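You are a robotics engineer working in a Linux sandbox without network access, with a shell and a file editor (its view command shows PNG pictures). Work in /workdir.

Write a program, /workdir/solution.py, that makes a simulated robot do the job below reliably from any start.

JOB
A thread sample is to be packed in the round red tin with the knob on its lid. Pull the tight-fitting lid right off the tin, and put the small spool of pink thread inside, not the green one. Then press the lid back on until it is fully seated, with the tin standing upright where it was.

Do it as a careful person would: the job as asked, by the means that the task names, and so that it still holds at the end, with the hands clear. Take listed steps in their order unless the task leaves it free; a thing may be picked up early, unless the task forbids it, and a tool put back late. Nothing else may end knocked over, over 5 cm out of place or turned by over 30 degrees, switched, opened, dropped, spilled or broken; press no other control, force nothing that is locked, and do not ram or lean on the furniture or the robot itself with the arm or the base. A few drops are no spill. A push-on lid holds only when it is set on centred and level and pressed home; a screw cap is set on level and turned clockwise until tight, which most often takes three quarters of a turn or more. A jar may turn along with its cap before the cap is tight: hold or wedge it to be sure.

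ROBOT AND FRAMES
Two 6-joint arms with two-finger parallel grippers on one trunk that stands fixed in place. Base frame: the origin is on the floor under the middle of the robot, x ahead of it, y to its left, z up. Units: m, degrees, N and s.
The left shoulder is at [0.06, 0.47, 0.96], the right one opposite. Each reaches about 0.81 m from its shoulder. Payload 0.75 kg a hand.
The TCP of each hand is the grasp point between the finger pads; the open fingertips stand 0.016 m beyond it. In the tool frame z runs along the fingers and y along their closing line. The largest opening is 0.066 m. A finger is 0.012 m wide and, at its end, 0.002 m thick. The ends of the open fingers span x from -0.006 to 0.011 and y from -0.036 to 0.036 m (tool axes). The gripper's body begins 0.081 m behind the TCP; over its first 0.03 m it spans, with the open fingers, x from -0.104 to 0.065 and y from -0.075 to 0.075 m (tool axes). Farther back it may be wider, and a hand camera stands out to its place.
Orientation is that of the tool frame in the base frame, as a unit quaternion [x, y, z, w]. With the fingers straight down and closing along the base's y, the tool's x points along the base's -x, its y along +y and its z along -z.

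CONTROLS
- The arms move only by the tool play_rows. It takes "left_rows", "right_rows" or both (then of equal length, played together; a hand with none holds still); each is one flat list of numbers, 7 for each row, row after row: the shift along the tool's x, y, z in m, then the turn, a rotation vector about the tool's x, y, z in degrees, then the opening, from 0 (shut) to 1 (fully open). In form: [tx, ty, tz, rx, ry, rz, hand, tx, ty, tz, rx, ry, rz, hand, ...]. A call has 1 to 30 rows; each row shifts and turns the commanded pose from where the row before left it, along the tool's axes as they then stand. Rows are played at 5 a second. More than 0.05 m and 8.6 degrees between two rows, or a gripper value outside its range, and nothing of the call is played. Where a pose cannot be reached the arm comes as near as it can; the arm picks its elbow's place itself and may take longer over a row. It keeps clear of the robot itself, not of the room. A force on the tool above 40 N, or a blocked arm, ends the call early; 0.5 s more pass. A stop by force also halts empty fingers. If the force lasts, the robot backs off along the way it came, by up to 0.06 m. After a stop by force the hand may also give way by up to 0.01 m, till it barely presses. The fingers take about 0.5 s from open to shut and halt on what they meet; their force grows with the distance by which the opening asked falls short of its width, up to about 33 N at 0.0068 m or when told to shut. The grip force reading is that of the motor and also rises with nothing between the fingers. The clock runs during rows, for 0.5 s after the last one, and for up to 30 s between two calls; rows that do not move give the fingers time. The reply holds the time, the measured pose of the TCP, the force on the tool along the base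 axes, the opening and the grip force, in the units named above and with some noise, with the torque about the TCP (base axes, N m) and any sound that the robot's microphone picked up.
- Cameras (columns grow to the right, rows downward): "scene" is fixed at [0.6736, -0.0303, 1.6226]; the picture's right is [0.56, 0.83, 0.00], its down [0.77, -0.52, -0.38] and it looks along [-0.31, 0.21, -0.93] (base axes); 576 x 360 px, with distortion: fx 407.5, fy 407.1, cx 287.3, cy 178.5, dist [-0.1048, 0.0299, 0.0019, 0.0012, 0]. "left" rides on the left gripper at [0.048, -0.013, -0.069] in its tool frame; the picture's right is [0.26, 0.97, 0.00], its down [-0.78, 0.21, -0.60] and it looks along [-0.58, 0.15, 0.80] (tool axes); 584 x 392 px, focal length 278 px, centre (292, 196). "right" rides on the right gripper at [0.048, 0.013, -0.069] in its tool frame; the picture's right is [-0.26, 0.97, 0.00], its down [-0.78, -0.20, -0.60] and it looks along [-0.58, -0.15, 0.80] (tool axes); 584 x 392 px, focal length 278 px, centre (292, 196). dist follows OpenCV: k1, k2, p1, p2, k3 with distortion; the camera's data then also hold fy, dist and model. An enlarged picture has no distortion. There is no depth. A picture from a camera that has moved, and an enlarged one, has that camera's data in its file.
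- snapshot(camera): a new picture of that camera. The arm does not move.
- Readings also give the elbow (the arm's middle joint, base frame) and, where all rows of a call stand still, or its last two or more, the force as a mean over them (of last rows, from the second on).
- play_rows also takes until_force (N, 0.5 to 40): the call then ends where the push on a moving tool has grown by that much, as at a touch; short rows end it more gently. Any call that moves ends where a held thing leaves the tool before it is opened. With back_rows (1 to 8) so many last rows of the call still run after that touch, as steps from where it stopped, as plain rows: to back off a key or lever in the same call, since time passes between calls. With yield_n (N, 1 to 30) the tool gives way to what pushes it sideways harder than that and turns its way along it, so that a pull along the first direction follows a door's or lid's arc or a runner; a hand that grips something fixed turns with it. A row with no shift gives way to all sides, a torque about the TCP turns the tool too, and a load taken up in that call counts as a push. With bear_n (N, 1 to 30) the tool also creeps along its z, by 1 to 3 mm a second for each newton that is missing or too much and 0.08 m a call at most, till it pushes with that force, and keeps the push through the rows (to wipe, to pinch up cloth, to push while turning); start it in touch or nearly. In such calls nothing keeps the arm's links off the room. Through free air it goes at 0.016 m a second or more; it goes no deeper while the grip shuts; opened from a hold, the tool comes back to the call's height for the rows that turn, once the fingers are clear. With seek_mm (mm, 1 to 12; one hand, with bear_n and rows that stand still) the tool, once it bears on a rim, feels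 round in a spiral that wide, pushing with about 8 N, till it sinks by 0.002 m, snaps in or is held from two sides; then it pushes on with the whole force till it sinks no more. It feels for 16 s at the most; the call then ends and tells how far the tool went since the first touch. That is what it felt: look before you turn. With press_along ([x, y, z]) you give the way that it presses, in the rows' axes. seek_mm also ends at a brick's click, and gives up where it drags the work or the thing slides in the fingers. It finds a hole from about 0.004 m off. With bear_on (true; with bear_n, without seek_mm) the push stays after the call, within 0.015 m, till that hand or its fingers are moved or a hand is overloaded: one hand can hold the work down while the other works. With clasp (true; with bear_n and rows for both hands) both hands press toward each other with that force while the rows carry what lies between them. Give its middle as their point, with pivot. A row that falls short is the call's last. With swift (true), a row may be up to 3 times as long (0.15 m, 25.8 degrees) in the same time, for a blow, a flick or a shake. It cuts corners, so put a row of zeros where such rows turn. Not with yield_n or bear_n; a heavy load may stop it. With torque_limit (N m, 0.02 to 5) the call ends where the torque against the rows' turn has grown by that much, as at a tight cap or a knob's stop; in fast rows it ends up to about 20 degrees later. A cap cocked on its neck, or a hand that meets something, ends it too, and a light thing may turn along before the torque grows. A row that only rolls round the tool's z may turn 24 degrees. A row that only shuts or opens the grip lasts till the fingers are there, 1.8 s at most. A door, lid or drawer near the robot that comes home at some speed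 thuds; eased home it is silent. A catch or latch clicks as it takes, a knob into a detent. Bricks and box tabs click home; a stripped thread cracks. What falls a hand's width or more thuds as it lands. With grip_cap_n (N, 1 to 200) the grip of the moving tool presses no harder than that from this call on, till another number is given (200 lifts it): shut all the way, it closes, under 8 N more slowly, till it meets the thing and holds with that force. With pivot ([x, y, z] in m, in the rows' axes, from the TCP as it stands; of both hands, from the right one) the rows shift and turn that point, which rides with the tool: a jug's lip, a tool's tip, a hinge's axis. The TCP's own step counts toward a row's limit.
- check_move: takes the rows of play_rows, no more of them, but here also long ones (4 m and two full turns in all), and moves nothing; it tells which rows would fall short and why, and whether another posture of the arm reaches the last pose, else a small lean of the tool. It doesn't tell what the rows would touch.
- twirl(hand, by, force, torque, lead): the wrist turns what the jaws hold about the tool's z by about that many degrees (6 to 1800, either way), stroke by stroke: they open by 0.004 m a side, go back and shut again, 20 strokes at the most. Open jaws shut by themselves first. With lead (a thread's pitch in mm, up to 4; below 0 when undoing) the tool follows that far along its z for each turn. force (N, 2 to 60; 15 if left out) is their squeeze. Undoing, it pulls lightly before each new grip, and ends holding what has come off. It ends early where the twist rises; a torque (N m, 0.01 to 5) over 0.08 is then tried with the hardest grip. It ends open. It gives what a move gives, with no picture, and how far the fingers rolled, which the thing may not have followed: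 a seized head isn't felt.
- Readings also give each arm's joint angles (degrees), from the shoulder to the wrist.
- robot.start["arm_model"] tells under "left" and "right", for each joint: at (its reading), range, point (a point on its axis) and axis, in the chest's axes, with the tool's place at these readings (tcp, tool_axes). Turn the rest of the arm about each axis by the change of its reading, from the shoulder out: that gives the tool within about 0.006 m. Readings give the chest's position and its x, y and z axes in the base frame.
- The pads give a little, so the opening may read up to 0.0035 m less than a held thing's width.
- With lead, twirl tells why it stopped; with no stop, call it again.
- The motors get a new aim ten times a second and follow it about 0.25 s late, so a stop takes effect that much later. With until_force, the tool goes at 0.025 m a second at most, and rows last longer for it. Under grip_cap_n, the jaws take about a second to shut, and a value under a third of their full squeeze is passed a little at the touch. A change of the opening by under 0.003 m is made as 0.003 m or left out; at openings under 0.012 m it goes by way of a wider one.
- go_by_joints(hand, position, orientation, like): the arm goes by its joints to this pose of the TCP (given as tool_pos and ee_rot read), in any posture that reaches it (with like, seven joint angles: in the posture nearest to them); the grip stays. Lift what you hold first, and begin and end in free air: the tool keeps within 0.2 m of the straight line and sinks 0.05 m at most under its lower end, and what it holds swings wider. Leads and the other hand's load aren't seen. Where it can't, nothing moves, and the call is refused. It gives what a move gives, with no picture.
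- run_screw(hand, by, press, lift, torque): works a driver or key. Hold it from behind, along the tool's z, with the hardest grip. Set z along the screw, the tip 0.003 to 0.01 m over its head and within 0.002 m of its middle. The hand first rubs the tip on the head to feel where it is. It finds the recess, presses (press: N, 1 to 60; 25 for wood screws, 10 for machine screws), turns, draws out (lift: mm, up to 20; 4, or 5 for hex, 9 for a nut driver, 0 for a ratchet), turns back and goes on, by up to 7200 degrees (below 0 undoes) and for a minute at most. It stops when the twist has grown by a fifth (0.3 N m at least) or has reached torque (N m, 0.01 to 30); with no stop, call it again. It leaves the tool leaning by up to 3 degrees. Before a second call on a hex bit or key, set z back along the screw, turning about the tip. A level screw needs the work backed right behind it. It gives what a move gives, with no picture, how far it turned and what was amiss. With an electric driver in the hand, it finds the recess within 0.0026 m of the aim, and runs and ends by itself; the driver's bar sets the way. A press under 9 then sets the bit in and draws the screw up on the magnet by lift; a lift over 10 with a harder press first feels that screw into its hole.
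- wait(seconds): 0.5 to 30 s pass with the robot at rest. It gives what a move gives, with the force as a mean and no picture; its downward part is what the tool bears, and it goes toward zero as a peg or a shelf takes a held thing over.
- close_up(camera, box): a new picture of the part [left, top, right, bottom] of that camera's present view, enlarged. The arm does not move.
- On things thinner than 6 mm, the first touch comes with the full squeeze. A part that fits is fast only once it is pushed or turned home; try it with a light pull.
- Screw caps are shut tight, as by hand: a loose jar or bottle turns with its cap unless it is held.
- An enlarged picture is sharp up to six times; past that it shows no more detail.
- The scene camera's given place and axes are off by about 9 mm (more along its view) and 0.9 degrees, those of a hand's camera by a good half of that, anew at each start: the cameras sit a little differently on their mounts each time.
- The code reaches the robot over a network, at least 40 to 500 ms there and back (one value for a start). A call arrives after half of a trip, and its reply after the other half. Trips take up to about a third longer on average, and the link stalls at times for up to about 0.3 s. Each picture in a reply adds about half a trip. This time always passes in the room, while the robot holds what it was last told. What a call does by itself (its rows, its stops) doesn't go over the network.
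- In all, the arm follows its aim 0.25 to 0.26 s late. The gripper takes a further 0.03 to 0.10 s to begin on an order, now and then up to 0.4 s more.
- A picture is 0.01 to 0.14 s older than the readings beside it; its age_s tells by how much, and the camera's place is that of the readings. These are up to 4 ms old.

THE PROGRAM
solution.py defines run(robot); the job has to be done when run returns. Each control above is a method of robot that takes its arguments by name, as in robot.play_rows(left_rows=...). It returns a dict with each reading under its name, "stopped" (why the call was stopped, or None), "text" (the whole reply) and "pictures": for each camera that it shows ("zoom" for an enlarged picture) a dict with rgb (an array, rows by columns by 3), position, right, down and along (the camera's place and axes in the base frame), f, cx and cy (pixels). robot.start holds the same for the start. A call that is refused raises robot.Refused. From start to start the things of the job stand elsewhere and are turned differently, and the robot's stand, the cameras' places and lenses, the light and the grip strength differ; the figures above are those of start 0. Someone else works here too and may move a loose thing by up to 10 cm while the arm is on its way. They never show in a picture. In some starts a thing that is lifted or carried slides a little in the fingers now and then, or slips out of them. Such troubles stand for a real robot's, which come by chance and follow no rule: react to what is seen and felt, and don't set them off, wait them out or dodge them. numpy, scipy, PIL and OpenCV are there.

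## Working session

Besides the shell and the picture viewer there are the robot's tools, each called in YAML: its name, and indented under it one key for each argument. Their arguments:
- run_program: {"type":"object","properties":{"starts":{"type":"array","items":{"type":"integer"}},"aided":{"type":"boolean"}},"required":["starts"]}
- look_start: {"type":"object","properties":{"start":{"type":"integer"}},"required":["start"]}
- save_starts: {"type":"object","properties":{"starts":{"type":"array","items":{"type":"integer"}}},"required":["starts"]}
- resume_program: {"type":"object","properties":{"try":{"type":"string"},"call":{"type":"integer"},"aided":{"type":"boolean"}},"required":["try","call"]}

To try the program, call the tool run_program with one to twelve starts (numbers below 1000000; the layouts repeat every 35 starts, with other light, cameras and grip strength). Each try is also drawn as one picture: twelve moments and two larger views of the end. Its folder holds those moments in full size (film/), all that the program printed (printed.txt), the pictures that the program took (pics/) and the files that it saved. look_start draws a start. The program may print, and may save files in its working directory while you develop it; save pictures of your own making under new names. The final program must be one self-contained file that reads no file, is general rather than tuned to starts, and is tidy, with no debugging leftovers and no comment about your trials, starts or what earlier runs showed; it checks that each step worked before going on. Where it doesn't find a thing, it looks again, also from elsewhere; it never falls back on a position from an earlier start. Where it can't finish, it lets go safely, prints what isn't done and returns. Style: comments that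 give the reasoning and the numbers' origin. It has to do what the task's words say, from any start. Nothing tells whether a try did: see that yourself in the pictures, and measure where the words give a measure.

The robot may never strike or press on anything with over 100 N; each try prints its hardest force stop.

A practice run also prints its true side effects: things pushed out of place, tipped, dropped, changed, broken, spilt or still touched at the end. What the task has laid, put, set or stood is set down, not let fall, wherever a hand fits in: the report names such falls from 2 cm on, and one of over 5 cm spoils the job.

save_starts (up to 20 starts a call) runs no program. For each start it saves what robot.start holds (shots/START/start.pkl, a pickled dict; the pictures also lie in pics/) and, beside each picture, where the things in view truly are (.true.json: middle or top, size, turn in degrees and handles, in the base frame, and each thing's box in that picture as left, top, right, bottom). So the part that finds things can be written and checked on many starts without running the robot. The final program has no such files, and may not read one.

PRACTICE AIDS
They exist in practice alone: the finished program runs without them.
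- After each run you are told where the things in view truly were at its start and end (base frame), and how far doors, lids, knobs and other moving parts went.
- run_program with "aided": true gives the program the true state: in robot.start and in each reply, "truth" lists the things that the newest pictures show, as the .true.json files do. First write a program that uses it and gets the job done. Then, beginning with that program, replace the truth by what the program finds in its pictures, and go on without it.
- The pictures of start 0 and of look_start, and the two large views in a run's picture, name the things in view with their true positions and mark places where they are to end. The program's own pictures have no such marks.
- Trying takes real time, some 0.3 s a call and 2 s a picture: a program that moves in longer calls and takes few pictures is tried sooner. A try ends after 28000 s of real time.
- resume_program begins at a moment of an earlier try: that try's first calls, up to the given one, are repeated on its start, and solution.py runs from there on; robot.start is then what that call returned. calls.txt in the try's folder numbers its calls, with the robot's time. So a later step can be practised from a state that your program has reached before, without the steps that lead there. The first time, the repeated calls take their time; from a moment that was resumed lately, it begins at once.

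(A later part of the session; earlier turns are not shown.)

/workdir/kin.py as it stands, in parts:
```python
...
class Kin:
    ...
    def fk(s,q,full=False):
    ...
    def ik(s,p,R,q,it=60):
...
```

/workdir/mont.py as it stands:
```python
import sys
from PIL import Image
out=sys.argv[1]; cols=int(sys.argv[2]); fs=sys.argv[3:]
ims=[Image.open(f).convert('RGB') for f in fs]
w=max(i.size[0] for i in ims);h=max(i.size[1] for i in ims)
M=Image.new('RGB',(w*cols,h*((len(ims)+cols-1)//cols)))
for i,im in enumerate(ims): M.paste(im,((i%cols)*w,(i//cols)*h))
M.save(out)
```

run_program:
  starts: [1,2,3,4,8,9]
  aided: true

```text
start 1: the program ran to its end; ended at 42 s after 27 calls; force stops 0; side effects: trim tin/cap is still touched; picture: runs/005_start1/film.png
truly, at the start (base frame, m): trimmings tin middle [0.455, 0.209, 0.78], turned -90.0 degrees; thread spool middle [0.381, -0.095, 0.771], turned 52.0 degrees; lid middle [0.455, 0.209, 0.813], turned -90.0 degrees; thread spool middle [0.455, -0.141, 0.771], turned -90.0 degrees; birch stick middle [0.676, 0.382, 0.757], turned -152.0 degrees; frosted pine cone middle [0.687, 0.457, 0.765], turned -90.0 degrees; frosted cone pick middle [0.695, 0.412, 0.773], turned -90.0 degrees; birch stick middle [0.713, 0.402, 0.756], turned -152.0 degrees; frosted pine cone middle [0.723, 0.366, 0.77], turned -90.0 degrees; frosted pine cone middle [0.747, 0.453, 0.774], turned -90.0 degrees
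truly, at the end (base frame, m): trimmings tin middle [0.444, 0.208, 0.78], turned -92.0 degrees; thread spool middle [0.381, -0.095, 0.771], turned 52.0 degrees; lid middle [0.402, 0.403, 0.92], turned -91.0 degrees; mug middle [0.415, -0.65, 0.797], turned -110.0 degrees; thread spool middle [0.455, -0.141, 0.771], turned -90.0 degrees; plywood plaque middle [0.58, 0.76, 0.752], turned -87.0 degrees; card list page middle [0.748, 0.186, 0.758], its own corners [[0.626, 0.276, 0.754], [0.634, 0.096, 0.762], [0.869, 0.107, 0.763], [0.861, 0.286, 0.754]], 100% lying open; cards divider middle [0.749, 0.187, 0.757], its own corners [[0.627, 0.274, 0.753], [0.637, 0.094, 0.762], [0.871, 0.107, 0.762], [0.861, 0.287, 0.753]], 100% lying open; card list page middle [0.75, 0.185, 0.758], its own corners [[0.627, 0.273, 0.753], [0.638, 0.094, 0.762], [0.873, 0.109, 0.762], [0.861, 0.288, 0.753]], 100% lying open; teaspoon middle [0.5, -0.715, 0.757], turned -2.0 degrees
truly, parts that move: planner front cover turns from -2 (shut) to 190 (open) degrees: 184.8 at the start, 184.8 to 184.8 on the way, 184.8 at the end; planner back cover turns from 0 (shut) to 190 (open) degrees: 184.8 at the start, 184.8 to 184.8 on the way, 184.8 at the end
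 0, 52.0), ('lid', [0.444, 0.207, 0.838], 2, -91.0), ('spool', [0.455, -0.141, 0.771], 0, -90.0)]
up t=33.0 left pos [0.447  0.2129 0.861 ] err [ -3.6   5.1 -19.5] rerr [1.7 1.8 0. ] F [0.0, 1.4, -11.5] T [-0.14, -0.31, -0.03] w 0.0188 28.1 stop None
   truth  [('s tin', [0.444, 0.208, 0.78], 0, -92.0), ('spool', [0.381, -0.095, 0.771], 0, 52.0), ('lid', [0.443, 0.207, 0.844], 2, -91.0), ('spool', [0.455, -0.141, 0.771], 0, -90.0)]
up t=34.4 left pos [0.4483 0.2121 0.8655] err [ -2.3   4.3 -20. ] rerr [1.7 1.6 0.2] F [1.2, 0.6, -10.2] T [-0.16, -0.29, -0.06] w 0.0188 27.7 stop None
   truth  [('s tin', [0.444, 0.208, 0.78], 0, -92.0), ('spool', [0.381, -0.095, 0.771], 0, 52.0), ('lid', [0.445, 0.207, 0.848], 2, -91.0), ('spool', [0.455, -0.141, 0.771], 0, -90.0)]
up t=35.9 left pos [0.448  0.2117 0.8709] err [ -2.6   3.9 -19.6] rerr [ 1.7  1.6 -0.1] F [0.0, 2.3, -10.8] T [-0.13, -0.31, -0.06] w 0.0188 28.0 stop None
   truth  [('s tin', [0.444, 0.208, 0.78], 0, -92.0), ('spool', [0.381, -0.095, 0.771], 0, 52.0), ('lid', [0.444, 0.206, 0.854], 2, -91.0), ('spool', [0.455, -0.141, 0.771], 0, -90.0)]
up t=37.4 left pos [0.4491 0.2112 0.8762] err [ -1.5   3.4 -19.3] rerr [ 1.7  1.6 -0.1] F [-1.8, 0.8, -11.2] T [-0.16, -0.33, -0.03] w 0.0188 28.4 stop None
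   truth  [('s tin', [0.444, 0.208, 0.78], 0, -92.0), ('spool', [0.381, -0.095, 0.771], 0, 52.0), ('lid', [0.445, 0.206, 0.859], 2, -91.0), ('spool', [0.455, -0.141, 0.771], 0, -90.0)]
   truth  [('s tin', [0.444, 0.208, 0.78], 0, -92.0), ('spool', [0.381, -0.095, 0.771], 0, 52.0), ('lid', [0.445, 0.206, 0.859], 2, -91.0), ('spool', [0.455, -0.141, 0.771], 0, -90.0)]
up t=39.4 left pos [0.4503 0.2103 0.9252] err [ -0.3   2.5 -20.3] rerr [1.7 1.6 0. ] F [1.2, -0.7, -10.5] T [-0.14, -0.34, -0.02] w 0.0188 28.3 stop None
   truth  [('s tin', [0.444, 0.208, 0.78], 0, -92.0), ('spool', [0.381, -0.095, 0.771], 0, 52.0), ('lid', [0.446, 0.204, 0.908], 2, -92.0), ('spool', [0.455, -0.141, 0.771], 0, -90.0)]
side t=41.9 left pos [0.4028 0.4068 0.9366] err [ 2.2 -1.  -8.9] rerr [0.2 1.1 0. ] F [16.8, -4.3, -0.4] T [0.16, 0.32, -0.01] w 0.0188 28.4 stop None
   truth  [('s tin', [0.444, 0.208, 0.78], 0, -92.0), ('spool', [0.381, -0.095, 0.771], 0, 52.0), ('lid', [0.402, 0.403, 0.92], 2, -91.0), ('spool', [0.455, -0.141, 0.771], 0, -90.0)]
   truth  [('s tin', [0.444, 0.208, 0.78], 0, -92.0), ('spool', [0.381, -0.095, 0.771], 0, 52.0), ('lid', [0.402, 0.403, 0.92], 2, -91.0), ('spool', [0.455, -0.141, 0.771], 0, -90.0)]

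start 2: the program ran to its end; ended at 39 s after 31 calls; force stops 0; side effects: trim tin/cap is still touched; picture: runs/005_start2/film.png
truly, at the start (base frame, m): trimmings tin middle [0.405, 0.012, 0.78], turned -90.0 degrees; thread spool middle [0.318, -0.141, 0.771], turned -71.0 degrees; lid middle [0.405, 0.012, 0.813], turned -90.0 degrees; thread spool middle [0.405, -0.338, 0.771], turned -90.0 degrees; birch stick middle [0.626, 0.282, 0.757], turned -152.0 degrees; card list page middle [0.698, 0.086, 0.758], its own corners [[0.576, 0.176, 0.754], [0.584, -0.004, 0.762], [0.819, 0.007, 0.763], [0.811, 0.187, 0.754]], 100% lying open; cards divider middle [0.699, 0.087, 0.757], its own corners [[0.577, 0.174, 0.753], [0.587, -0.006, 0.762], [0.821, 0.007, 0.762], [0.811, 0.187, 0.753]], 100% lying open; frosted cone pick middle [0.645, 0.312, 0.773], turned -90.0 degrees; card list page middle [0.7, 0.085, 0.758], its own corners [[0.577, 0.173, 0.753], [0.588, -0.006, 0.762], [0.823, 0.009, 0.762], [0.811, 0.188, 0.753]], 100% lying open; frosted pine cone middle [0.672, 0.266, 0.77], turned -90.0 degrees
truly, at the end (base frame, m): trimmings tin middle [0.398, 0.014, 0.78], turned -90.0 degrees; thread spool middle [0.318, -0.141, 0.771], turned -71.0 degrees; lid middle [0.349, 0.213, 0.916], turned -91.0 degrees; thread spool middle [0.405, -0.338, 0.771], turned -90.0 degrees; birch stick middle [0.626, 0.282, 0.757], turned -152.0 degrees; frosted cone pick middle [0.645, 0.312, 0.773], turned -90.0 degrees; frosted pine cone middle [0.637, 0.357, 0.765], turned -90.0 degrees; frosted pine cone middle [0.672, 0.266, 0.77], turned -90.0 degrees; birch stick middle [0.663, 0.302, 0.756], turned -152.0 degrees; wool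 pompom middle [0.712, 0.249, 0.764], turned -89.0 degrees; pine sprig middle [0.711, 0.284, 0.768], turned -89.0 degrees; card list page middle [0.698, 0.086, 0.758], its own corners [[0.576, 0.176, 0.754], [0.584, -0.004, 0.762], [0.819, 0.007, 0.763], [0.811, 0.187, 0.754]], 100% lying open; cards divider middle [0.699, 0.087, 0.757], its own corners [[0.577, 0.174, 0.753], [0.587, -0.006, 0.762], [0.821, 0.007, 0.762], [0.811, 0.187, 0.753]], 100% lying open; card list page middle [0.7, 0.085, 0.758], its own corners [[0.577, 0.173, 0.753], [0.588, -0.006, 0.762], [0.823, 0.009, 0.762], [0.811, 0.188, 0.753]], 100% lying open; frosted pine cone middle [0.697, 0.353, 0.774], turned -90.0 degrees; mug middle [0.365, -0.75, 0.797], turned -110.0 degrees
truly, parts that move: planner front cover turns from -2 (shut) to 190 (open) degrees: 184.8 at the start, 184.8 to 184.8 on the way, 184.8 at the end; planner back cover turns from 0 (shut) to 190 (open) degrees: 184.8 at the start, 184.8 to 184.8 on the way, 184.8 at the end
41, 0.771], 0, -71.0), ('lid', [0.397, 0.015, 0.836], 2, -90.0), ('spool', [0.405, -0.338, 0.771], 0, -90.0)]
up t=31.5 left pos [0.4031 0.0169 0.8608] err [ -0.9   1.6 -17.9] rerr [1.5 1.3 0. ] F [-4.0, 4.5, -7.3] T [-0.34, -0.28, 0.05] w 0.019 23.8 stop None
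   truth  [('s tin', [0.398, 0.014, 0.78], 0, -90.0), ('spool', [0.318, -0.141, 0.771], 0, -71.0), ('lid', [0.397, 0.015, 0.841], 2, -90.0), ('spool', [0.405, -0.338, 0.771], 0, -90.0)]
up t=32.7 left pos [0.4033 0.0167 0.8662] err [ -0.7   1.4 -17.5] rerr [1.5 1.3 0. ] F [-3.5, 4.4, -7.6] T [-0.33, -0.28, 0.06] w 0.019 24.1 stop None
   truth  [('s tin', [0.398, 0.014, 0.78], 0, -90.0), ('spool', [0.318, -0.141, 0.771], 0, -71.0), ('lid', [0.397, 0.015, 0.847], 2, -90.0), ('spool', [0.405, -0.338, 0.771], 0, -90.0)]
up t=33.8 left pos [0.4028 0.0176 0.8685] err [ -1.2   2.3 -20.2] rerr [1.8 1.5 0. ] F [-2.7, 3.0, -8.2] T [-0.33, -0.27, 0.05] w 0.019 23.7 stop None
   truth  [('s tin', [0.398, 0.014, 0.78], 0, -90.0), ('spool', [0.318, -0.141, 0.771], 0, -71.0), ('lid', [0.397, 0.016, 0.849], 2, -90.0), ('spool', [0.405, -0.338, 0.771], 0, -90.0)]
up t=35.0 left pos [0.4034 0.0163 0.8768] err [ -0.6   1.  -16.9] rerr [1.5 1.3 0. ] F [-4.8, 5.5, -7.2] T [-0.31, -0.3, 0.0] w 0.019 24.0 stop None
   truth  [('s tin', [0.398, 0.014, 0.78], 0, -90.0), ('spool', [0.318, -0.141, 0.771], 0, -71.0), ('lid', [0.398, 0.014, 0.857], 2, -90.0), ('spool', [0.405, -0.338, 0.771], 0, -90.0)]
   truth  [('s tin', [0.398, 0.014, 0.78], 0, -90.0), ('spool', [0.318, -0.141, 0.771], 0, -71.0), ('lid', [0.398, 0.014, 0.857], 2, -90.0), ('spool', [0.405, -0.338, 0.771], 0, -90.0)]
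up t=36.3 left pos [0.4049 0.0146 0.9443] err [ 0.9 -0.7  0.6] rerr [0.1 0.1 0. ] F [-14.8, 18.7, -5.3] T [-0.36, -0.26, 0.03] w 0.019 24.1 stop None
   truth  [('s tin', [0.398, 0.014, 0.78], 0, -90.0), ('spool', [0.318, -0.141, 0.771], 0, -71.0), ('lid', [0.399, 0.012, 0.925], 0, -89.0), ('spool', [0.405, -0.338, 0.771], 0, -90.0)]
side t=38.5 left pos [0.3523 0.2125 0.9346] err [-1.7 -2.8 -9.1] rerr [0.8 1.4 0. ] F [12.6, -11.4, -1.5] T [0.27, 0.29, 0.05] w 0.019 23.8 stop None
   truth  [('s tin', [0.398, 0.014, 0.78], 0, -90.0), ('spool', [0.318, -0.141, 0.771], 0, -71.0), ('lid', [0.349, 0.212, 0.916], 2, -91.0), ('spool', [0.405, -0.338, 0.771], 0, -90.0)]
   truth  [('s tin', [0.398, 0.014, 0.78], 0, -90.0), ('spool', [0.318, -0.141, 0.771], 0, -71.0), ('lid', [0.349, 0.213, 0.916], 2, -91.0), ('spool', [0.405, -0.338, 0.771], 0, -90.0)]

start 3: the program ran to its end; ended at 39 s after 31 calls; force stops 0; side effects: trim tin/cap is still touched; picture: runs/005_start3/film.png
truly, at the start (base frame, m): trimmings tin middle [0.505, 0.266, 0.78], turned -90.0 degrees; thread spool middle [0.414, 0.125, 0.771], turned 68.0 degrees; thread spool middle [0.505, -0.084, 0.771], turned -90.0 degrees; lid middle [0.505, 0.266, 0.813], turned -90.0 degrees
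truly, at the end (base frame, m): trimmings tin middle [0.497, 0.27, 0.78], turned -90.0 degrees; thread spool middle [0.414, 0.125, 0.771], turned 68.0 degrees; lid middle [0.451, 0.469, 0.919], turned -89.0 degrees; frosted pine cone middle [0.737, 0.457, 0.765], turned -90.0 degrees; birch stick middle [0.726, 0.382, 0.757], turned -152.0 degrees; frosted cone pick middle [0.745, 0.412, 0.773], turned -90.0 degrees; mug middle [0.465, -0.65, 0.797], turned -110.0 degrees; birch stick middle [0.763, 0.402, 0.756], turned -152.0 degrees; frosted pine cone middle [0.773, 0.366, 0.77], turned -90.0 degrees; frosted pine cone middle [0.797, 0.453, 0.774], turned -90.0 degrees; plywood plaque middle [0.63, 0.76, 0.752], turned -87.0 degrees; wool pompom middle [0.814, 0.413, 0.763], turned -90.0 degrees; pine sprig middle [0.812, 0.384, 0.768], turned -89.0 degrees; wool pompom middle [0.812, 0.348, 0.764], turned -89.0 degrees; glue brush middle [0.76, 0.68, 0.755], turned -4.0 degrees; mini bauble middle [0.843, 0.393, 0.767], turned -102.0 degrees
truly, parts that move: planner front cover turns from -2 (shut) to 190 (open) degrees: 184.8 at the start, 184.8 to 184.8 on the way, 184.8 at the end
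, -1.7, -10.1] T [-0.19, -0.41, -0.01] w 0.0192 33.1 stop None
   truth  [('s tin', [0.497, 0.27, 0.78], 0, -90.0), ('spool', [0.414, 0.125, 0.771], 0, 68.0), ('lid', [0.497, 0.27, 0.831], 3, -90.0)]
up t=31.2 left pos [0.497  0.2692 0.8544] err [ -4.6   2.5 -20.3] rerr [0.9 2.  0.1] F [1.1, -1.6, -9.2] T [-0.2, -0.41, 0.01] w 0.0192 32.6 stop None
   truth  [('s tin', [0.497, 0.27, 0.78], 0, -90.0), ('spool', [0.414, 0.125, 0.771], 0, 68.0), ('lid', [0.496, 0.27, 0.836], 3, -90.0)]
up t=32.3 left pos [0.4974 0.2689 0.8595] err [ -4.2   2.2 -20.2] rerr [1.  2.1 0.1] F [-1.5, 0.5, -9.7] T [-0.21, -0.35, 0.07] w 0.0192 33.0 stop None
   truth  [('s tin', [0.497, 0.27, 0.78], 0, -90.0), ('spool', [0.414, 0.125, 0.771], 0, 68.0), ('lid', [0.496, 0.27, 0.841], 3, -89.0)]
up t=33.5 left pos [0.4977 0.2693 0.8642] err [ -3.9   2.6 -20.5] rerr [1.  2.1 0.1] F [0.0, 0.4, -9.6] T [-0.21, -0.38, 0.02] w 0.0192 33.2 stop None
   truth  [('s tin', [0.497, 0.27, 0.78], 0, -90.0), ('spool', [0.414, 0.125, 0.771], 0, 68.0), ('lid', [0.496, 0.27, 0.846], 3, -89.0)]
up t=34.6 left pos [0.4989 0.2684 0.8692] err [ -2.7   1.7 -20.5] rerr [1.  2.1 0.1] F [-0.3, -0.1, -9.6] T [-0.25, -0.38, 0.0] w 0.0192 32.9 stop None
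   truth  [('s tin', [0.497, 0.27, 0.78], 0, -90.0), ('spool', [0.414, 0.125, 0.771], 0, 68.0), ('lid', [0.498, 0.27, 0.851], 3, -89.0)]
up t=35.8 left pos [0.4986 0.2686 0.8749] err [ -3.    1.9 -19.8] rerr [1.  2.  0.1] F [-0.4, 1.1, -8.9] T [-0.21, -0.37, 0.01] w 0.0192 32.9 stop None
   truth  [('s tin', [0.497, 0.27, 0.78], 0, -90.0), ('spool', [0.414, 0.125, 0.771], 0, 68.0), ('lid', [0.498, 0.27, 0.857], 3, -89.0)]
   truth  [('s tin', [0.497, 0.27, 0.78], 0, -90.0), ('spool', [0.414, 0.125, 0.771], 0, 68.0), ('lid', [0.498, 0.27, 0.857], 3, -89.0)]
up t=37.0 left pos [0.4994 0.2683 0.9262] err [ -2.2   1.6 -18.5] rerr [1.  2.1 0.1] F [-0.5, -1.6, -9.3] T [-0.22, -0.36, 0.06] w 0.0192 33.8 stop None
   truth  [('s tin', [0.497, 0.27, 0.78], 0, -90.0), ('spool', [0.414, 0.125, 0.771], 0, 68.0), ('lid', [0.498, 0.27, 0.908], 3, -89.0)]
side t=39.1 left pos [0.4538 0.4665 0.9369] err [ 2.2 -0.2 -7.8] rerr [-0.4  1.6 -0. ] F [16.3, -0.8, -0.7] T [-0.06, 0.45, 0.06] w 0.0192 33.4 stop None
   truth  [('s tin', [0.497, 0.27, 0.78], 0, -90.0), ('spool', [0.414, 0.125, 0.771], 0, 68.0), ('lid', [0.451, 0.469, 0.919], 3, -89.0)]
   truth  [('s tin', [0.497, 0.27, 0.78], 0, -90.0), ('spool', [0.414, 0.125, 0.771], 0, 68.0), ('lid', [0.451, 0.469, 0.919], 3, -89.0)]

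start 4: the program ran to its end; ended at 35 s after 28 calls; force stops 0; side effects: trim tin/cap is still touched; picture: runs/005_start4/film.png
truly, at the start (base frame, m): trimmings tin middle [0.455, 0.127, 0.78], turned -90.0 degrees; thread spool middle [0.43, -0.01, 0.771], turned 178.0 degrees; lid middle [0.455, 0.127, 0.813], turned -90.0 degrees; thread spool middle [0.455, -0.223, 0.771], turned -90.0 degrees; birch stick middle [0.676, 0.282, 0.757], turned -152.0 degrees; frosted cone pick middle [0.695, 0.312, 0.773], turned -90.0 degrees; frosted pine cone middle [0.687, 0.357, 0.765], turned -90.0 degrees; frosted pine cone middle [0.723, 0.266, 0.77], turned -90.0 degrees; birch stick middle [0.713, 0.302, 0.756], turned -152.0 degrees; frosted pine cone middle [0.747, 0.353, 0.774], turned -90.0 degrees; pine sprig middle [0.762, 0.284, 0.768], turned -89.0 degrees; wool pompom middle [0.762, 0.248, 0.764], turned -89.0 degrees; wool pompom middle [0.764, 0.313, 0.763], turned -90.0 degrees; mini bauble middle [0.79, 0.262, 0.767], turned -102.0 degrees; mini bauble middle [0.793, 0.293, 0.767], turned -102.0 degrees; pine sprig middle [0.787, 0.229, 0.768], turned -90.0 degrees
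truly, at the end (base frame, m): trimmings tin middle [0.451, 0.131, 0.78], turned -90.0 degrees; thread spool middle [0.43, -0.01, 0.771], turned 178.0 degrees; lid middle [0.403, 0.323, 0.921], turned -90.0 degrees; thread spool middle [0.455, -0.223, 0.771], turned -90.0 degrees; birch stick middle [0.676, 0.282, 0.757], turned -152.0 degrees; mug middle [0.415, -0.75, 0.797], turned -110.0 degrees; glue brush middle [0.71, 0.58, 0.755], turned -4.0 degrees
truly, parts that move: planner front cover turns from -2 (shut) to 190 (open) degrees: 184.8 at the start, 184.8 to 184.8 on the way, 184.8 at the end; planner back cover turns from 0 (shut) to 190 (open) degrees: 184.8 at the start, 184.8 to 184.8 on the way, 184.8 at the end
, [0.43, -0.01, 0.771], 0, 178.0), ('lid', [0.45, 0.131, 0.835], 3, -90.0), ('spool', [0.455, -0.223, 0.771], 0, -90.0)]
up t=28.0 left pos [0.4506 0.1303 0.8579] err [ -2.5   5.  -21.5] rerr [2.  1.7 0.1] F [0.9, -0.4, -10.1] T [-0.18, -0.3, -0.04] w 0.0192 33.4 stop None
   truth  [('s tin', [0.451, 0.131, 0.78], 0, -90.0), ('spool', [0.43, -0.01, 0.771], 0, 178.0), ('lid', [0.45, 0.131, 0.84], 3, -90.0), ('spool', [0.455, -0.223, 0.771], 0, -90.0)]
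up t=29.2 left pos [0.452  0.1289 0.863 ] err [ -1.1   3.6 -21.4] rerr [1.8 1.5 0.1] F [0.3, 1.3, -8.8] T [-0.21, -0.29, 0.0] w 0.0192 33.5 stop None
   truth  [('s tin', [0.451, 0.131, 0.78], 0, -90.0), ('spool', [0.43, -0.01, 0.771], 0, 178.0), ('lid', [0.452, 0.129, 0.845], 2, -90.0), ('spool', [0.455, -0.223, 0.771], 0, -90.0)]
up t=30.4 left pos [0.4515 0.1292 0.8671] err [ -1.6   3.9 -22.3] rerr [1.9 1.6 0.1] F [1.7, -1.5, -9.6] T [-0.24, -0.31, -0.04] w 0.0192 33.3 stop None
   truth  [('s tin', [0.451, 0.131, 0.78], 0, -90.0), ('spool', [0.43, -0.01, 0.771], 0, 178.0), ('lid', [0.451, 0.13, 0.85], 2, -90.0), ('spool', [0.455, -0.223, 0.771], 0, -90.0)]
up t=31.6 left pos [0.4514 0.1294 0.8715] err [ -1.7   4.1 -22.9] rerr [2.  1.7 0.1] F [1.7, -0.6, -9.7] T [-0.22, -0.34, -0.03] w 0.0192 32.9 stop None
   truth  [('s tin', [0.451, 0.131, 0.78], 0, -90.0), ('spool', [0.43, -0.01, 0.771], 0, 178.0), ('lid', [0.451, 0.13, 0.854], 3, -90.0), ('spool', [0.455, -0.223, 0.771], 0, -90.0)]
   truth  [('s tin', [0.451, 0.131, 0.78], 0, -90.0), ('spool', [0.43, -0.01, 0.771], 0, 178.0), ('lid', [0.451, 0.13, 0.854], 3, -90.0), ('spool', [0.455, -0.223, 0.771], 0, -90.0)]
up t=32.9 left pos [0.4536 0.1273 0.9229] err [  0.5   2.  -21.5] rerr [1.8 1.6 0.1] F [1.4, -0.4, -9.1] T [-0.21, -0.24, -0.04] w 0.0192 33.0 stop None
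   truth  [('s tin', [0.451, 0.131, 0.78], 0, -90.0), ('spool', [0.43, -0.01, 0.771], 0, 178.0), ('lid', [0.453, 0.128, 0.905], 2, -90.0), ('spool', [0.455, -0.223, 0.771], 0, -90.0)]
side t=35.1 left pos [0.4028 0.3237 0.9384] err [-0.3 -1.6 -6. ] rerr [0.7 1.1 0.1] F [14.9, -7.1, -2.0] T [0.24, 0.29, -0.01] w 0.0192 33.2 stop None
   truth  [('s tin', [0.451, 0.131, 0.78], 0, -90.0), ('spool', [0.43, -0.01, 0.771], 0, 178.0), ('lid', [0.403, 0.323, 0.921], 1, -90.0), ('spool', [0.455, -0.223, 0.771], 0, -90.0)]
   truth  [('s tin', [0.451, 0.131, 0.78], 0, -90.0), ('spool', [0.43, -0.01, 0.771], 0, 178.0), ('lid', [0.403, 0.323, 0.921], 1, -90.0), ('spool', [0.455, -0.223, 0.771], 0, -90.0)]

start 8: the program ran to its end; ended at 36 s after 28 calls; force stops 0; side effects: trim tin/cap is still touched; picture: runs/005_start8/film.png
truly, at the start (base frame, m): trimmings tin middle [0.455, -0.056, 0.78], turned -90.0 degrees; thread spool middle [0.524, -0.208, 0.771], turned 156.0 degrees; lid middle [0.455, -0.056, 0.813], turned -90.0 degrees; thread spool middle [0.455, -0.406, 0.771], turned -90.0 degrees
truly, at the end (base frame, m): trimmings tin middle [0.447, -0.059, 0.78], turned -90.0 degrees; thread spool middle [0.524, -0.208, 0.771], turned 156.0 degrees; lid middle [0.401, -0.254, 0.921], turned -90.0 degrees; thread spool middle [0.455, -0.406, 0.771], turned -90.0 degrees; floral sheet middle [0.748, -0.216, 0.751], its own corners [[0.604, -0.208, 0.75], [0.701, -0.36, 0.75], [0.899, -0.233, 0.75], [0.802, -0.081, 0.755]], 100% lying open; frosted pine cone middle [0.687, 0.407, 0.765], turned -90.0 degrees; birch stick middle [0.676, 0.332, 0.757], turned -152.0 degrees; striped divider middle [0.779, -0.242, 0.752], its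 own corners [[0.668, -0.15, 0.754], [0.655, -0.329, 0.751], [0.89, -0.346, 0.751], [0.902, -0.166, 0.752]], 100% lying open; frosted cone pick middle [0.695, 0.362, 0.773], turned -90.0 degrees; budget divider middle [0.786, -0.245, 0.751], its own corners [[0.674, -0.153, 0.753], [0.662, -0.332, 0.751], [0.896, -0.348, 0.75], [0.908, -0.168, 0.751]], 100% lying open; birch stick middle [0.713, 0.352, 0.756], turned -152.0 degrees
truly, parts that move: planner back cover turns from 0 (shut) to 190 (open) degrees: 184.8 at the start, 184.8 to 184.8 on the way, 184.8 at the end; planner front cover turns from -2 (shut) to 190 (open) degrees: 184.8 at the start, 184.8 to 184.8 on the way, 184.8 at the end
0.0), ('spool', [0.455, -0.406, 0.771], 0, -90.0)]
up t=28.6 right pos [ 0.4497 -0.0608  0.8564] err [ -1.8  -4.  -23.7] rerr [-2.1  1.6  0.1] F [-3.4, -5.1, -10.3] T [0.27, -0.27, -0.01] w 0.019 33.2 stop None
   truth  [('s tin', [0.447, -0.059, 0.78], 0, -90.0), ('spool', [0.524, -0.208, 0.771], 0, 156.0), ('lid', [0.447, -0.06, 0.839], 2, -90.0), ('spool', [0.455, -0.406, 0.771], 0, -90.0)]
up t=29.8 right pos [ 0.4501 -0.0604  0.8613] err [ -1.4  -3.6 -23.8] rerr [-2.   1.5  0.1] F [-4.1, -5.0, -9.5] T [0.28, -0.23, 0.02] w 0.019 33.5 stop None
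   truth  [('s tin', [0.447, -0.059, 0.78], 0, -90.0), ('spool', [0.524, -0.208, 0.771], 0, 156.0), ('lid', [0.447, -0.059, 0.844], 2, -90.0), ('spool', [0.455, -0.406, 0.771], 0, -90.0)]
up t=30.9 right pos [ 0.4501 -0.0604  0.8659] err [ -1.4  -3.6 -24.2] rerr [-2.1  1.6  0.1] F [-3.4, -4.1, -9.3] T [0.27, -0.3, 0.02] w 0.019 33.3 stop None
   truth  [('s tin', [0.447, -0.059, 0.78], 0, -90.0), ('spool', [0.524, -0.208, 0.771], 0, 156.0), ('lid', [0.447, -0.06, 0.849], 2, -90.0), ('spool', [0.455, -0.406, 0.771], 0, -90.0)]
up t=32.1 right pos [ 0.4505 -0.0599  0.8715] err [ -1.   -3.1 -23.6] rerr [-2.   1.5  0.1] F [-5.4, -4.9, -10.6] T [0.32, -0.3, 0.02] w 0.019 33.0 stop None
   truth  [('s tin', [0.447, -0.059, 0.78], 0, -90.0), ('spool', [0.524, -0.208, 0.771], 0, 156.0), ('lid', [0.448, -0.059, 0.855], 2, -90.0), ('spool', [0.455, -0.406, 0.771], 0, -90.0)]
   truth  [('s tin', [0.447, -0.059, 0.78], 0, -90.0), ('spool', [0.524, -0.208, 0.771], 0, 156.0), ('lid', [0.448, -0.059, 0.855], 2, -90.0), ('spool', [0.455, -0.406, 0.771], 0, -90.0)]
up t=33.4 right pos [ 0.4515 -0.0586  0.9277] err [ -0.   -1.8 -17.4] rerr [-1.6  1.2  0.2] F [-9.7, -9.5, -9.5] T [0.3, -0.24, 0.04] w 0.019 32.8 stop None
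   truth  [('s tin', [0.447, -0.059, 0.78], 0, -90.0), ('spool', [0.524, -0.208, 0.771], 0, 156.0), ('lid', [0.448, -0.058, 0.911], 2, -89.0), ('spool', [0.455, -0.406, 0.771], 0, -90.0)]
side t=35.6 right pos [ 0.4027 -0.2569  0.9376] err [ 1.2 -0.1 -7.5] rerr [-0.8  1.   0.1] F [16.3, 10.8, 0.2] T [-0.27, 0.29, -0.01] w 0.019 32.7 stop None
   truth  [('s tin', [0.447, -0.059, 0.78], 0, -90.0), ('spool', [0.524, -0.208, 0.771], 0, 156.0), ('lid', [0.401, -0.254, 0.921], 1, -90.0), ('spool', [0.455, -0.406, 0.771], 0, -90.0)]
   truth  [('s tin', [0.447, -0.059, 0.78], 0, -90.0), ('spool', [0.524, -0.208, 0.771], 0, 156.0), ('lid', [0.401, -0.254, 0.921], 1, -90.0), ('spool', [0.455, -0.406, 0.771], 0, -90.0)]

start 9: the program ran to its end; ended at 35 s after 26 calls; force stops 0; side effects: trim tin/cap is still touched; picture: runs/005_start9/film.png
truly, at the start (base frame, m): trimmings tin middle [0.405, -0.1, 0.78], turned -90.0 degrees; thread spool middle [0.429, -0.285, 0.771], turned -134.0 degrees; lid middle [0.405, -0.1, 0.813], turned -90.0 degrees; thread spool middle [0.405, -0.45, 0.771], turned -90.0 degrees; mug middle [0.365, -0.7, 0.797], turned -110.0 degrees; unpunched recipe page middle [0.689, -0.495, 0.75], its own corners [[0.786, -0.611, 0.75], [0.82, -0.434, 0.75], [0.59, -0.389, 0.75], [0.555, -0.566, 0.75]], 100% lying open; floral sheet middle [0.698, -0.216, 0.751], its own corners [[0.554, -0.208, 0.75], [0.651, -0.36, 0.75], [0.849, -0.233, 0.75], [0.752, -0.081, 0.755]], 100% lying open; striped divider middle [0.729, -0.242, 0.752], its own corners [[0.618, -0.15, 0.754], [0.605, -0.329, 0.751], [0.84, -0.346, 0.751], [0.852, -0.166, 0.752]], 100% lying open; card list page middle [0.698, 0.136, 0.758], its own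 corners [[0.576, 0.226, 0.754], [0.584, 0.046, 0.762], [0.819, 0.057, 0.763], [0.811, 0.236, 0.754]], 100% lying open; disc planner middle [0.731, 0.031, 0.766], turned -89.0 degrees; budget divider middle [0.736, -0.245, 0.751], its own corners [[0.624, -0.153, 0.753], [0.612, -0.332, 0.751], [0.846, -0.348, 0.75], [0.858, -0.168, 0.751]], 100% lying open; cards divider middle [0.699, 0.137, 0.757], its own corners [[0.577, 0.224, 0.753], [0.587, 0.044, 0.762], [0.821, 0.057, 0.762], [0.811, 0.237, 0.753]], 100% lying open; card list page middle [0.7, 0.135, 0.758], its own corners [[0.577, 0.223, 0.753], [0.588, 0.044, 0.762], [0.823, 0.059, 0.762], [0.811, 0.238, 0.753]], 100% lying open
truly, at the end (base frame, m): trimmings tin middle [0.399, -0.106, 0.78], turned -89.0 degrees; thread spool middle [0.429, -0.285, 0.771], turned -134.0 degrees; lid middle [0.352, -0.297, 0.922], turned -90.0 degrees; thread spool middle [0.405, -0.45, 0.771], turned -90.0 degrees; frosted pine cone middle [0.637, 0.407, 0.765], turned -90.0 degrees; birch stick middle [0.626, 0.332, 0.757], turned -152.0 degrees; frosted cone pick middle [0.645, 0.362, 0.773], turned -90.0 degrees; floral sheet middle [0.698, -0.216, 0.751], its own corners [[0.554, -0.208, 0.75], [0.651, -0.36, 0.75], [0.849, -0.233, 0.75], [0.752, -0.081, 0.755]], 100% lying open; birch stick middle [0.663, 0.352, 0.756], turned -152.0 degrees; frosted pine cone middle [0.673, 0.316, 0.77], turned -90.0 degrees; mug middle [0.365, -0.7, 0.797], turned -110.0 degrees; striped divider middle [0.729, -0.242, 0.752], its own corners [[0.618, -0.15, 0.754], [0.605, -0.329, 0.751], [0.84, -0.346, 0.751], [0.852, -0.166, 0.752]], 100% lying open; budget divider middle [0.736, -0.245, 0.751], its own corners [[0.624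, -0.153, 0.753], [0.612, -0.332, 0.751], [0.846, -0.348, 0.75], [0.858, -0.168, 0.751]], 100% lying open; unpunched recipe page middle [0.689, -0.495, 0.75], its own corners [[0.786, -0.611, 0.75], [0.82, -0.434, 0.75], [0.59, -0.389, 0.75], [0.555, -0.566, 0.75]], 100% lying open; pine sprig middle [0.712, 0.334, 0.768], turned -89.0 degrees
truly, parts that move: planner back cover turns from 0 (shut) to 190 (open) degrees: 184.8 at the start, 184.8 to 184.8 on the way, 184.8 at the end
pool', [0.405, -0.45, 0.771], 0, -90.0)]
up t=27.7 right pos [ 0.3999 -0.1062  0.8569] err [ -1.8  -5.8 -23.1] rerr [-2.3  1.4  0.1] F [0.0, -1.3, -10.5] T [0.29, -0.4, 0.01] w 0.0189 32.0 stop None
   truth  [('s tin', [0.399, -0.106, 0.78], 0, -89.0), ('spool', [0.429, -0.285, 0.771], 0, -134.0), ('lid', [0.399, -0.106, 0.841], 3, -90.0), ('spool', [0.405, -0.45, 0.771], 0, -90.0)]
up t=28.9 right pos [ 0.4001 -0.1058  0.8623] err [ -1.6  -5.4 -22.7] rerr [-2.3  1.4  0.1] F [-0.4, -0.8, -11.4] T [0.24, -0.38, 0.06] w 0.0189 32.0 stop None
   truth  [('s tin', [0.399, -0.106, 0.78], 0, -89.0), ('spool', [0.429, -0.285, 0.771], 0, -134.0), ('lid', [0.399, -0.106, 0.846], 3, -90.0), ('spool', [0.405, -0.45, 0.771], 0, -90.0)]
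up t=30.1 right pos [ 0.4005 -0.1053  0.8667] err [ -1.2  -4.9 -23.3] rerr [-2.5  1.4  0.1] F [-1.5, -1.9, -9.7] T [0.31, -0.34, 0.05] w 0.0189 31.7 stop None
   truth  [('s tin', [0.399, -0.106, 0.78], 0, -89.0), ('spool', [0.429, -0.285, 0.771], 0, -134.0), ('lid', [0.399, -0.105, 0.851], 3, -90.0), ('spool', [0.405, -0.45, 0.771], 0, -90.0)]
up t=31.3 right pos [ 0.4005 -0.1054  0.8713] err [ -1.2  -5.  -23.7] rerr [-2.3  1.4  0.1] F [-1.0, -1.2, -11.1] T [0.29, -0.37, 0.01] w 0.0189 32.0 stop None
   truth  [('s tin', [0.399, -0.106, 0.78], 0, -89.0), ('spool', [0.429, -0.285, 0.771], 0, -134.0), ('lid', [0.399, -0.105, 0.855], 3, -90.0), ('spool', [0.405, -0.45, 0.771], 0, -90.0)]
   truth  [('s tin', [0.399, -0.106, 0.78], 0, -89.0), ('spool', [0.429, -0.285, 0.771], 0, -134.0), ('lid', [0.399, -0.105, 0.855], 3, -90.0), ('spool', [0.405, -0.45, 0.771], 0, -90.0)]
up t=32.6 right pos [ 0.4028 -0.103   0.9214] err [  1.1  -2.6 -23.6] rerr [-2.3  1.4  0.1] F [-1.1, -1.4, -10.5] T [0.32, -0.37, 0.01] w 0.0189 32.1 stop None
   truth  [('s tin', [0.399, -0.106, 0.78], 0, -89.0), ('spool', [0.429, -0.285, 0.771], 0, -134.0), ('lid', [0.401, -0.103, 0.905], 3, -89.0), ('spool', [0.405, -0.45, 0.771], 0, -90.0)]
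side t=34.8 right pos [ 0.3532 -0.3008  0.9389] err [ 1.5 -0.4 -6.1] rerr [-1.   0.9  0.1] F [14.9, 9.8, -0.1] T [-0.29, 0.34, -0.02] w 0.0189 31.2 stop None
   truth  [('s tin', [0.399, -0.106, 0.78], 0, -89.0), ('spool', [0.429, -0.285, 0.771], 0, -134.0), ('lid', [0.352, -0.297, 0.923], 2, -90.0), ('spool', [0.405, -0.45, 0.771], 0, -90.0)]
   truth  [('s tin', [0.399, -0.106, 0.78], 0, -89.0), ('spool', [0.429, -0.285, 0.771], 0, -134.0), ('lid', [0.352, -0.297, 0.922], 2, -90.0), ('spool', [0.405, -0.45, 0.771], 0, -90.0)]
```

```bash
cd /workdir/runs; python3 /workdir/mont.py /workdir/pics/m.png 3 $(for s in 1 2 3 4 8 9; do ls 005_start$s/pics/*scene.png | tail -1; done); grep -A1 -E "^(shut|up)" 005_start1/printed.txt | grep -v '^--' | paste - - | sed -E "s/\('spool[^)]*\),? ?//g; s/stop None//; s/ T \[[^]]*\]//" | head -9 | cut -c1-260
```

```text
shut t=16.7 left pos [0.4555 0.2098 0.8305] err [4.9 2.  5. ] rerr [ 0.3 -1.  -0. ] F [4.3, -1.1, 7.5] w 0.0193 28.5 	   truth  [('s tin', [0.453, 0.205, 0.78], 0, -90.0), ('lid', [0.453, 0.205, 0.813], 0, -90.0), ]
up t=18.6 left pos [0.455  0.2098 0.8305] err [4.4 2.  0. ] rerr [ 0.3 -0.9 -0.1] F [0.5, 1.5, 0.9] w 0.0193 28.0 	   truth  [('s tin', [0.452, 0.205, 0.78], 0, -90.0), ('lid', [0.452, 0.205, 0.813], 0, -90.0), ]
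up t=20.1 left pos [0.4526 0.2104 0.8307] err [ 2.   2.6 -4.8] rerr [ 0.7 -0.2 -0.1] F [-4.7, 3.6, -4.5] w 0.019 28.9 	   truth  [('s tin', [0.45, 0.205, 0.78], 0, -91.0), ('lid', [0.449, 0.206, 0.813], 1, -91.0), ]
up t=21.5 left pos [0.451  0.2111 0.8309] err [ 0.4  3.3 -9.6] rerr [ 0.8  0.2 -0.1] F [1.5, 1.0, -4.5] w 0.019 27.8 	   truth  [('s tin', [0.449, 0.206, 0.78], 0, -91.0), ('lid', [0.448, 0.206, 0.814], 1, -91.0), ]
up t=23.0 left pos [0.4495 0.2118 0.8326] err [ -1.1   4.  -12.9] rerr [1.2 0.8 0. ] F [-1.5, 2.2, -8.0] w 0.0189 27.5 	   truth  [('s tin', [0.447, 0.206, 0.78], 0, -92.0), ('lid', [0.446, 0.207, 0.815], 1, -91.0), ]
up t=24.4 left pos [0.4479 0.2125 0.8335] err [ -2.7   4.7 -17. ] rerr [ 1.5  1.3 -0.1] F [-2.3, 2.6, -9.6] w 0.0188 27.7 	   truth  [('s tin', [0.445, 0.207, 0.78], 0, -92.0), ('lid', [0.445, 0.207, 0.816], 2, -91.0), ]
up t=25.8 left pos [0.4474 0.2131 0.8356] err [ -3.2   5.3 -19.9] rerr [1.7 1.6 0.1] F [0.4, 0.7, -9.8] w 0.0188 28.3 	   truth  [('s tin', [0.444, 0.208, 0.78], 0, -92.0), ('lid', [0.444, 0.208, 0.818], 2, -91.0), ]
up t=27.3 left pos [0.4472 0.2131 0.8407] err [ -3.4   5.3 -19.8] rerr [1.7 1.6 0.1] F [-0.9, 0.7, -10.9] w 0.0188 28.4 	   truth  [('s tin', [0.444, 0.208, 0.78], 0, -92.0), ('lid', [0.444, 0.208, 0.824], 2, -91.0), ]
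up t=28.7 left pos [0.4474 0.2128 0.8459] err [ -3.2   5.  -19.6] rerr [1.7 1.6 0.1] F [-1.5, 0.8, -11.2] w 0.0188 28.0 	   truth  [('s tin', [0.444, 0.208, 0.78], 0, -92.0), ('lid', [0.444, 0.208, 0.829], 2, -91.0), ]
```

View /workdir/pics/m.png

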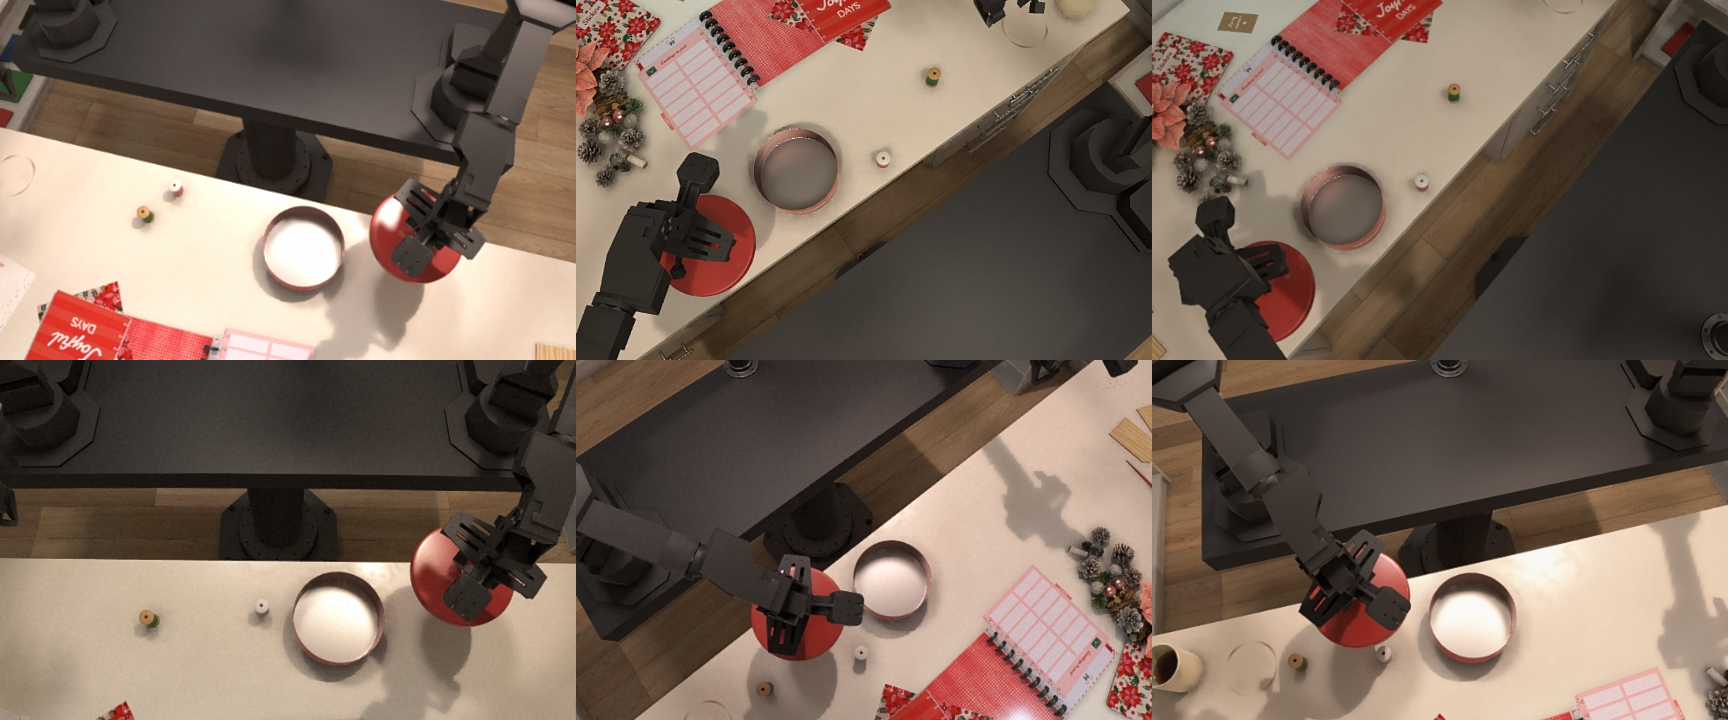

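```bash
cd /workdir; cat > fit1.py <<'E'
import pickle,sys,glob
from kin import *
np.set_printoptions(precision=2,suppress=True,linewidth=170)
def load(f):
    D=pickle.load(open(f,'rb')); out=[]
    K={h:Kin(D['model'][h],np.array(D['chest'])) for h in('left','right')}
    for L in D['log']:
        for h in L['hands']:
            r=L['rep']; q=np.radians(np.array(r[h+'_joint angles'])[[0,1,3,4,5,6]])
            qm,_=K[h].ik(np.array(r[h+'_tool_pos']),Rot.from_quat(r[h+'_ee_rot']).as_matrix(),q)
            qc,e=K[h].ik(L['cmd'][h][0],Rot.from_quat(L['cmd'][h][1]).as_matrix(),q)
            p,R,J,_=K[h].fk(q,True)
            tau=J.T@np.r_[r.get(h+'_mean force',r[h+'_wrist_force']),r[h+'_ft_torque']]
            out.append((h,q,qc,tau,e,p-r[h+'_tool_pos']))
    return out
if __name__=='__main__':
  for h,q,qc,tau,e,de in load(sys.argv[1]):
    print(h[0],'q',np.degrees(q).round(1),'d',np.degrees(qc-q),'tau',tau,'%.1f'%(e*1000))
E
python3 fit1.py runs/005_start4/log.pkl
```

```text
r q [ 12.8  -8.2 106.2   0.7  82.7  12.7] d [ 0.36 -1.12 -0.   -0.69  0.46  0.42] tau [ 0.39 -0.54 -4.8   0.18 -2.48  0.  ] 0.0
l q [40.6 35.7 61.  -0.1 83.1 -0.1] d [ 0.36  0.53 -0.13  0.09 -0.16  0.05] tau [ 0.01  2.08  5.64 -0.09  3.82  0.01] 0.0
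l q [40.6 39.5 67.4 -0.1 72.6 -0.2] d [ 0.36  0.28  0.82  0.09 -0.56  0.15] tau [ 0.1  -2.75 -2.09 -0.04 -0.26  0.01] 0.0
l q [40.9 39.6 68.5 -0.1 71.8  0. ] d [ 0.39  0.49  0.49  0.2  -0.25  0.13] tau [-0.22 -2.67 -2.12 -0.11 -0.34 -0.02] 0.0
l q [41.1 41.6 70.5 -0.1 67.9  0.2] d [ 0.19  0.69  0.11  0.2  -0.18 -0.07] tau [-0.18 -2.77 -2.04 -0.06 -0.22 -0.04] 0.0
l q [41.1 41.8 70.5 -0.1 67.9  0.2] d [ 0.09  0.87 -0.27  0.36 -0.11 -0.35] tau [-0.32 -0.62  3.05 -0.09  2.81  0.07] 0.0
l q [41.1 41.8 70.4 -0.1 67.9  0.2] d [ 0.01  1.09 -0.72  0.47  0.18 -0.59] tau [-0.09 -0.1   5.23 -0.05  4.13  0.12] 0.0
l q [40.9 42.3 69.5  0.  68.5 -0.3] d [ 0.21  0.59  0.18  0.37 -0.42 -0.09] tau [-0.15 -1.1   3.01  0.01  2.85 -0.02] 0.0
l q [41.  42.4 69.4  0.  68.8 -0.2] d [ 0.11  0.08  0.03  0.37 -0.06 -0.18] tau [-0.16  1.86  4.69 -0.06  2.83  0.02] 0.0
l q [41.  42.4 69.2  0.  69.4 -0.2] d [ 0.11 -0.33 -0.03  0.36  0.01 -0.18] tau [-0.55  1.49  3.46 -0.17  1.87 -0.  ] 0.0
l q [41.  42.4 69.1  0.  69.8 -0.2] d [ 0.11 -0.72 -0.21  0.36  0.29 -0.17] tau [-0.45  2.64  2.97 -0.16  1.02 -0.  ] 0.0
l q [41.  42.3 68.4  0.  71.  -0.2] d [ 0.11 -1.01  0.19  0.36 -0.23 -0.17] tau [-0.24  3.8   4.29 -0.14  1.63 -0.06] 0.0
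l q [41.  42.3 68.   0.  71.8 -0.2] d [ 0.11 -1.38  0.27  0.36 -0.33 -0.17] tau [-0.07  3.8   3.29 -0.04  0.8   0.  ] 0.0
l q [41.  42.3 67.9  0.  72.3 -0.2] d [ 0.11 -1.74  0.02  0.36 -0.13 -0.16] tau [-0.55  3.38  1.6  -0.24 -0.46 -0.04] 0.0
l q [41.  42.3 67.5  0.  73.1 -0.2] d [ 0.11 -2.09  0.06  0.36 -0.22 -0.16] tau [-0.16  4.53  2.76 -0.13  0.01 -0.03] 0.0
l q [41.  42.2 67.   0.  73.9 -0.2] d [ 0.11 -2.33  0.18  0.36 -0.3  -0.15] tau [-0.11  4.26  1.83 -0.11 -0.64 -0.03] 0.0
l q [41.  41.9 66.8  0.  74.4 -0.2] d [ 0.11 -2.35 -0.02  0.35 -0.07 -0.15] tau [-0.34  3.14  0.04 -0.17 -1.68  0.01] 0.0
l q [41.  41.5 66.5  0.  75.2 -0.2] d [ 0.11 -2.27 -0.14  0.35 -0.14 -0.14] tau [-0.51  4.59  2.21 -0.24 -0.55 -0.04] 0.0
l q [41.  41.2 66.1  0.  75.9 -0.2] d [ 0.11 -2.27 -0.19  0.35 -0.09 -0.14] tau [-0.11  4.79  2.17 -0.13 -0.64 -0.04] 0.0
l q [41.  41.2 65.2  0.  76.7 -0.2] d [ 0.11 -2.56  0.24  0.35 -0.14 -0.13] tau [-0.61  4.28  2.26 -0.26 -0.33  0.  ] 0.0
l q [41.  40.9 64.9  0.  77.4 -0.2] d [ 0.11 -2.53  0.06  0.35 -0.08 -0.13] tau [ 0.05  4.38  1.64 -0.03 -0.95 -0.04] 0.0
l q [41.1 40.6 64.5  0.  78.1 -0.2] d [ 0.01 -2.49 -0.06  0.35 -0.   -0.12] tau [-0.32  4.49  1.84 -0.19 -0.84 -0.03] 0.0
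l q [41.1 38.8 57.7  0.  86.6 -0.2] d [ 0.01 -2.48  0.26  0.34 -0.23 -0.07] tau [-0.28  4.38  1.99 -0.13 -0.68 -0.04] 0.0
l q [ 23.1   8.  103.6   0.   70.3 -18.1] d [-0.32 -1.26  0.52  0.13 -0.43 -0.52] tau [ 0.26  0.76 -4.21  0.03 -2.94 -0.01] 0.0
```

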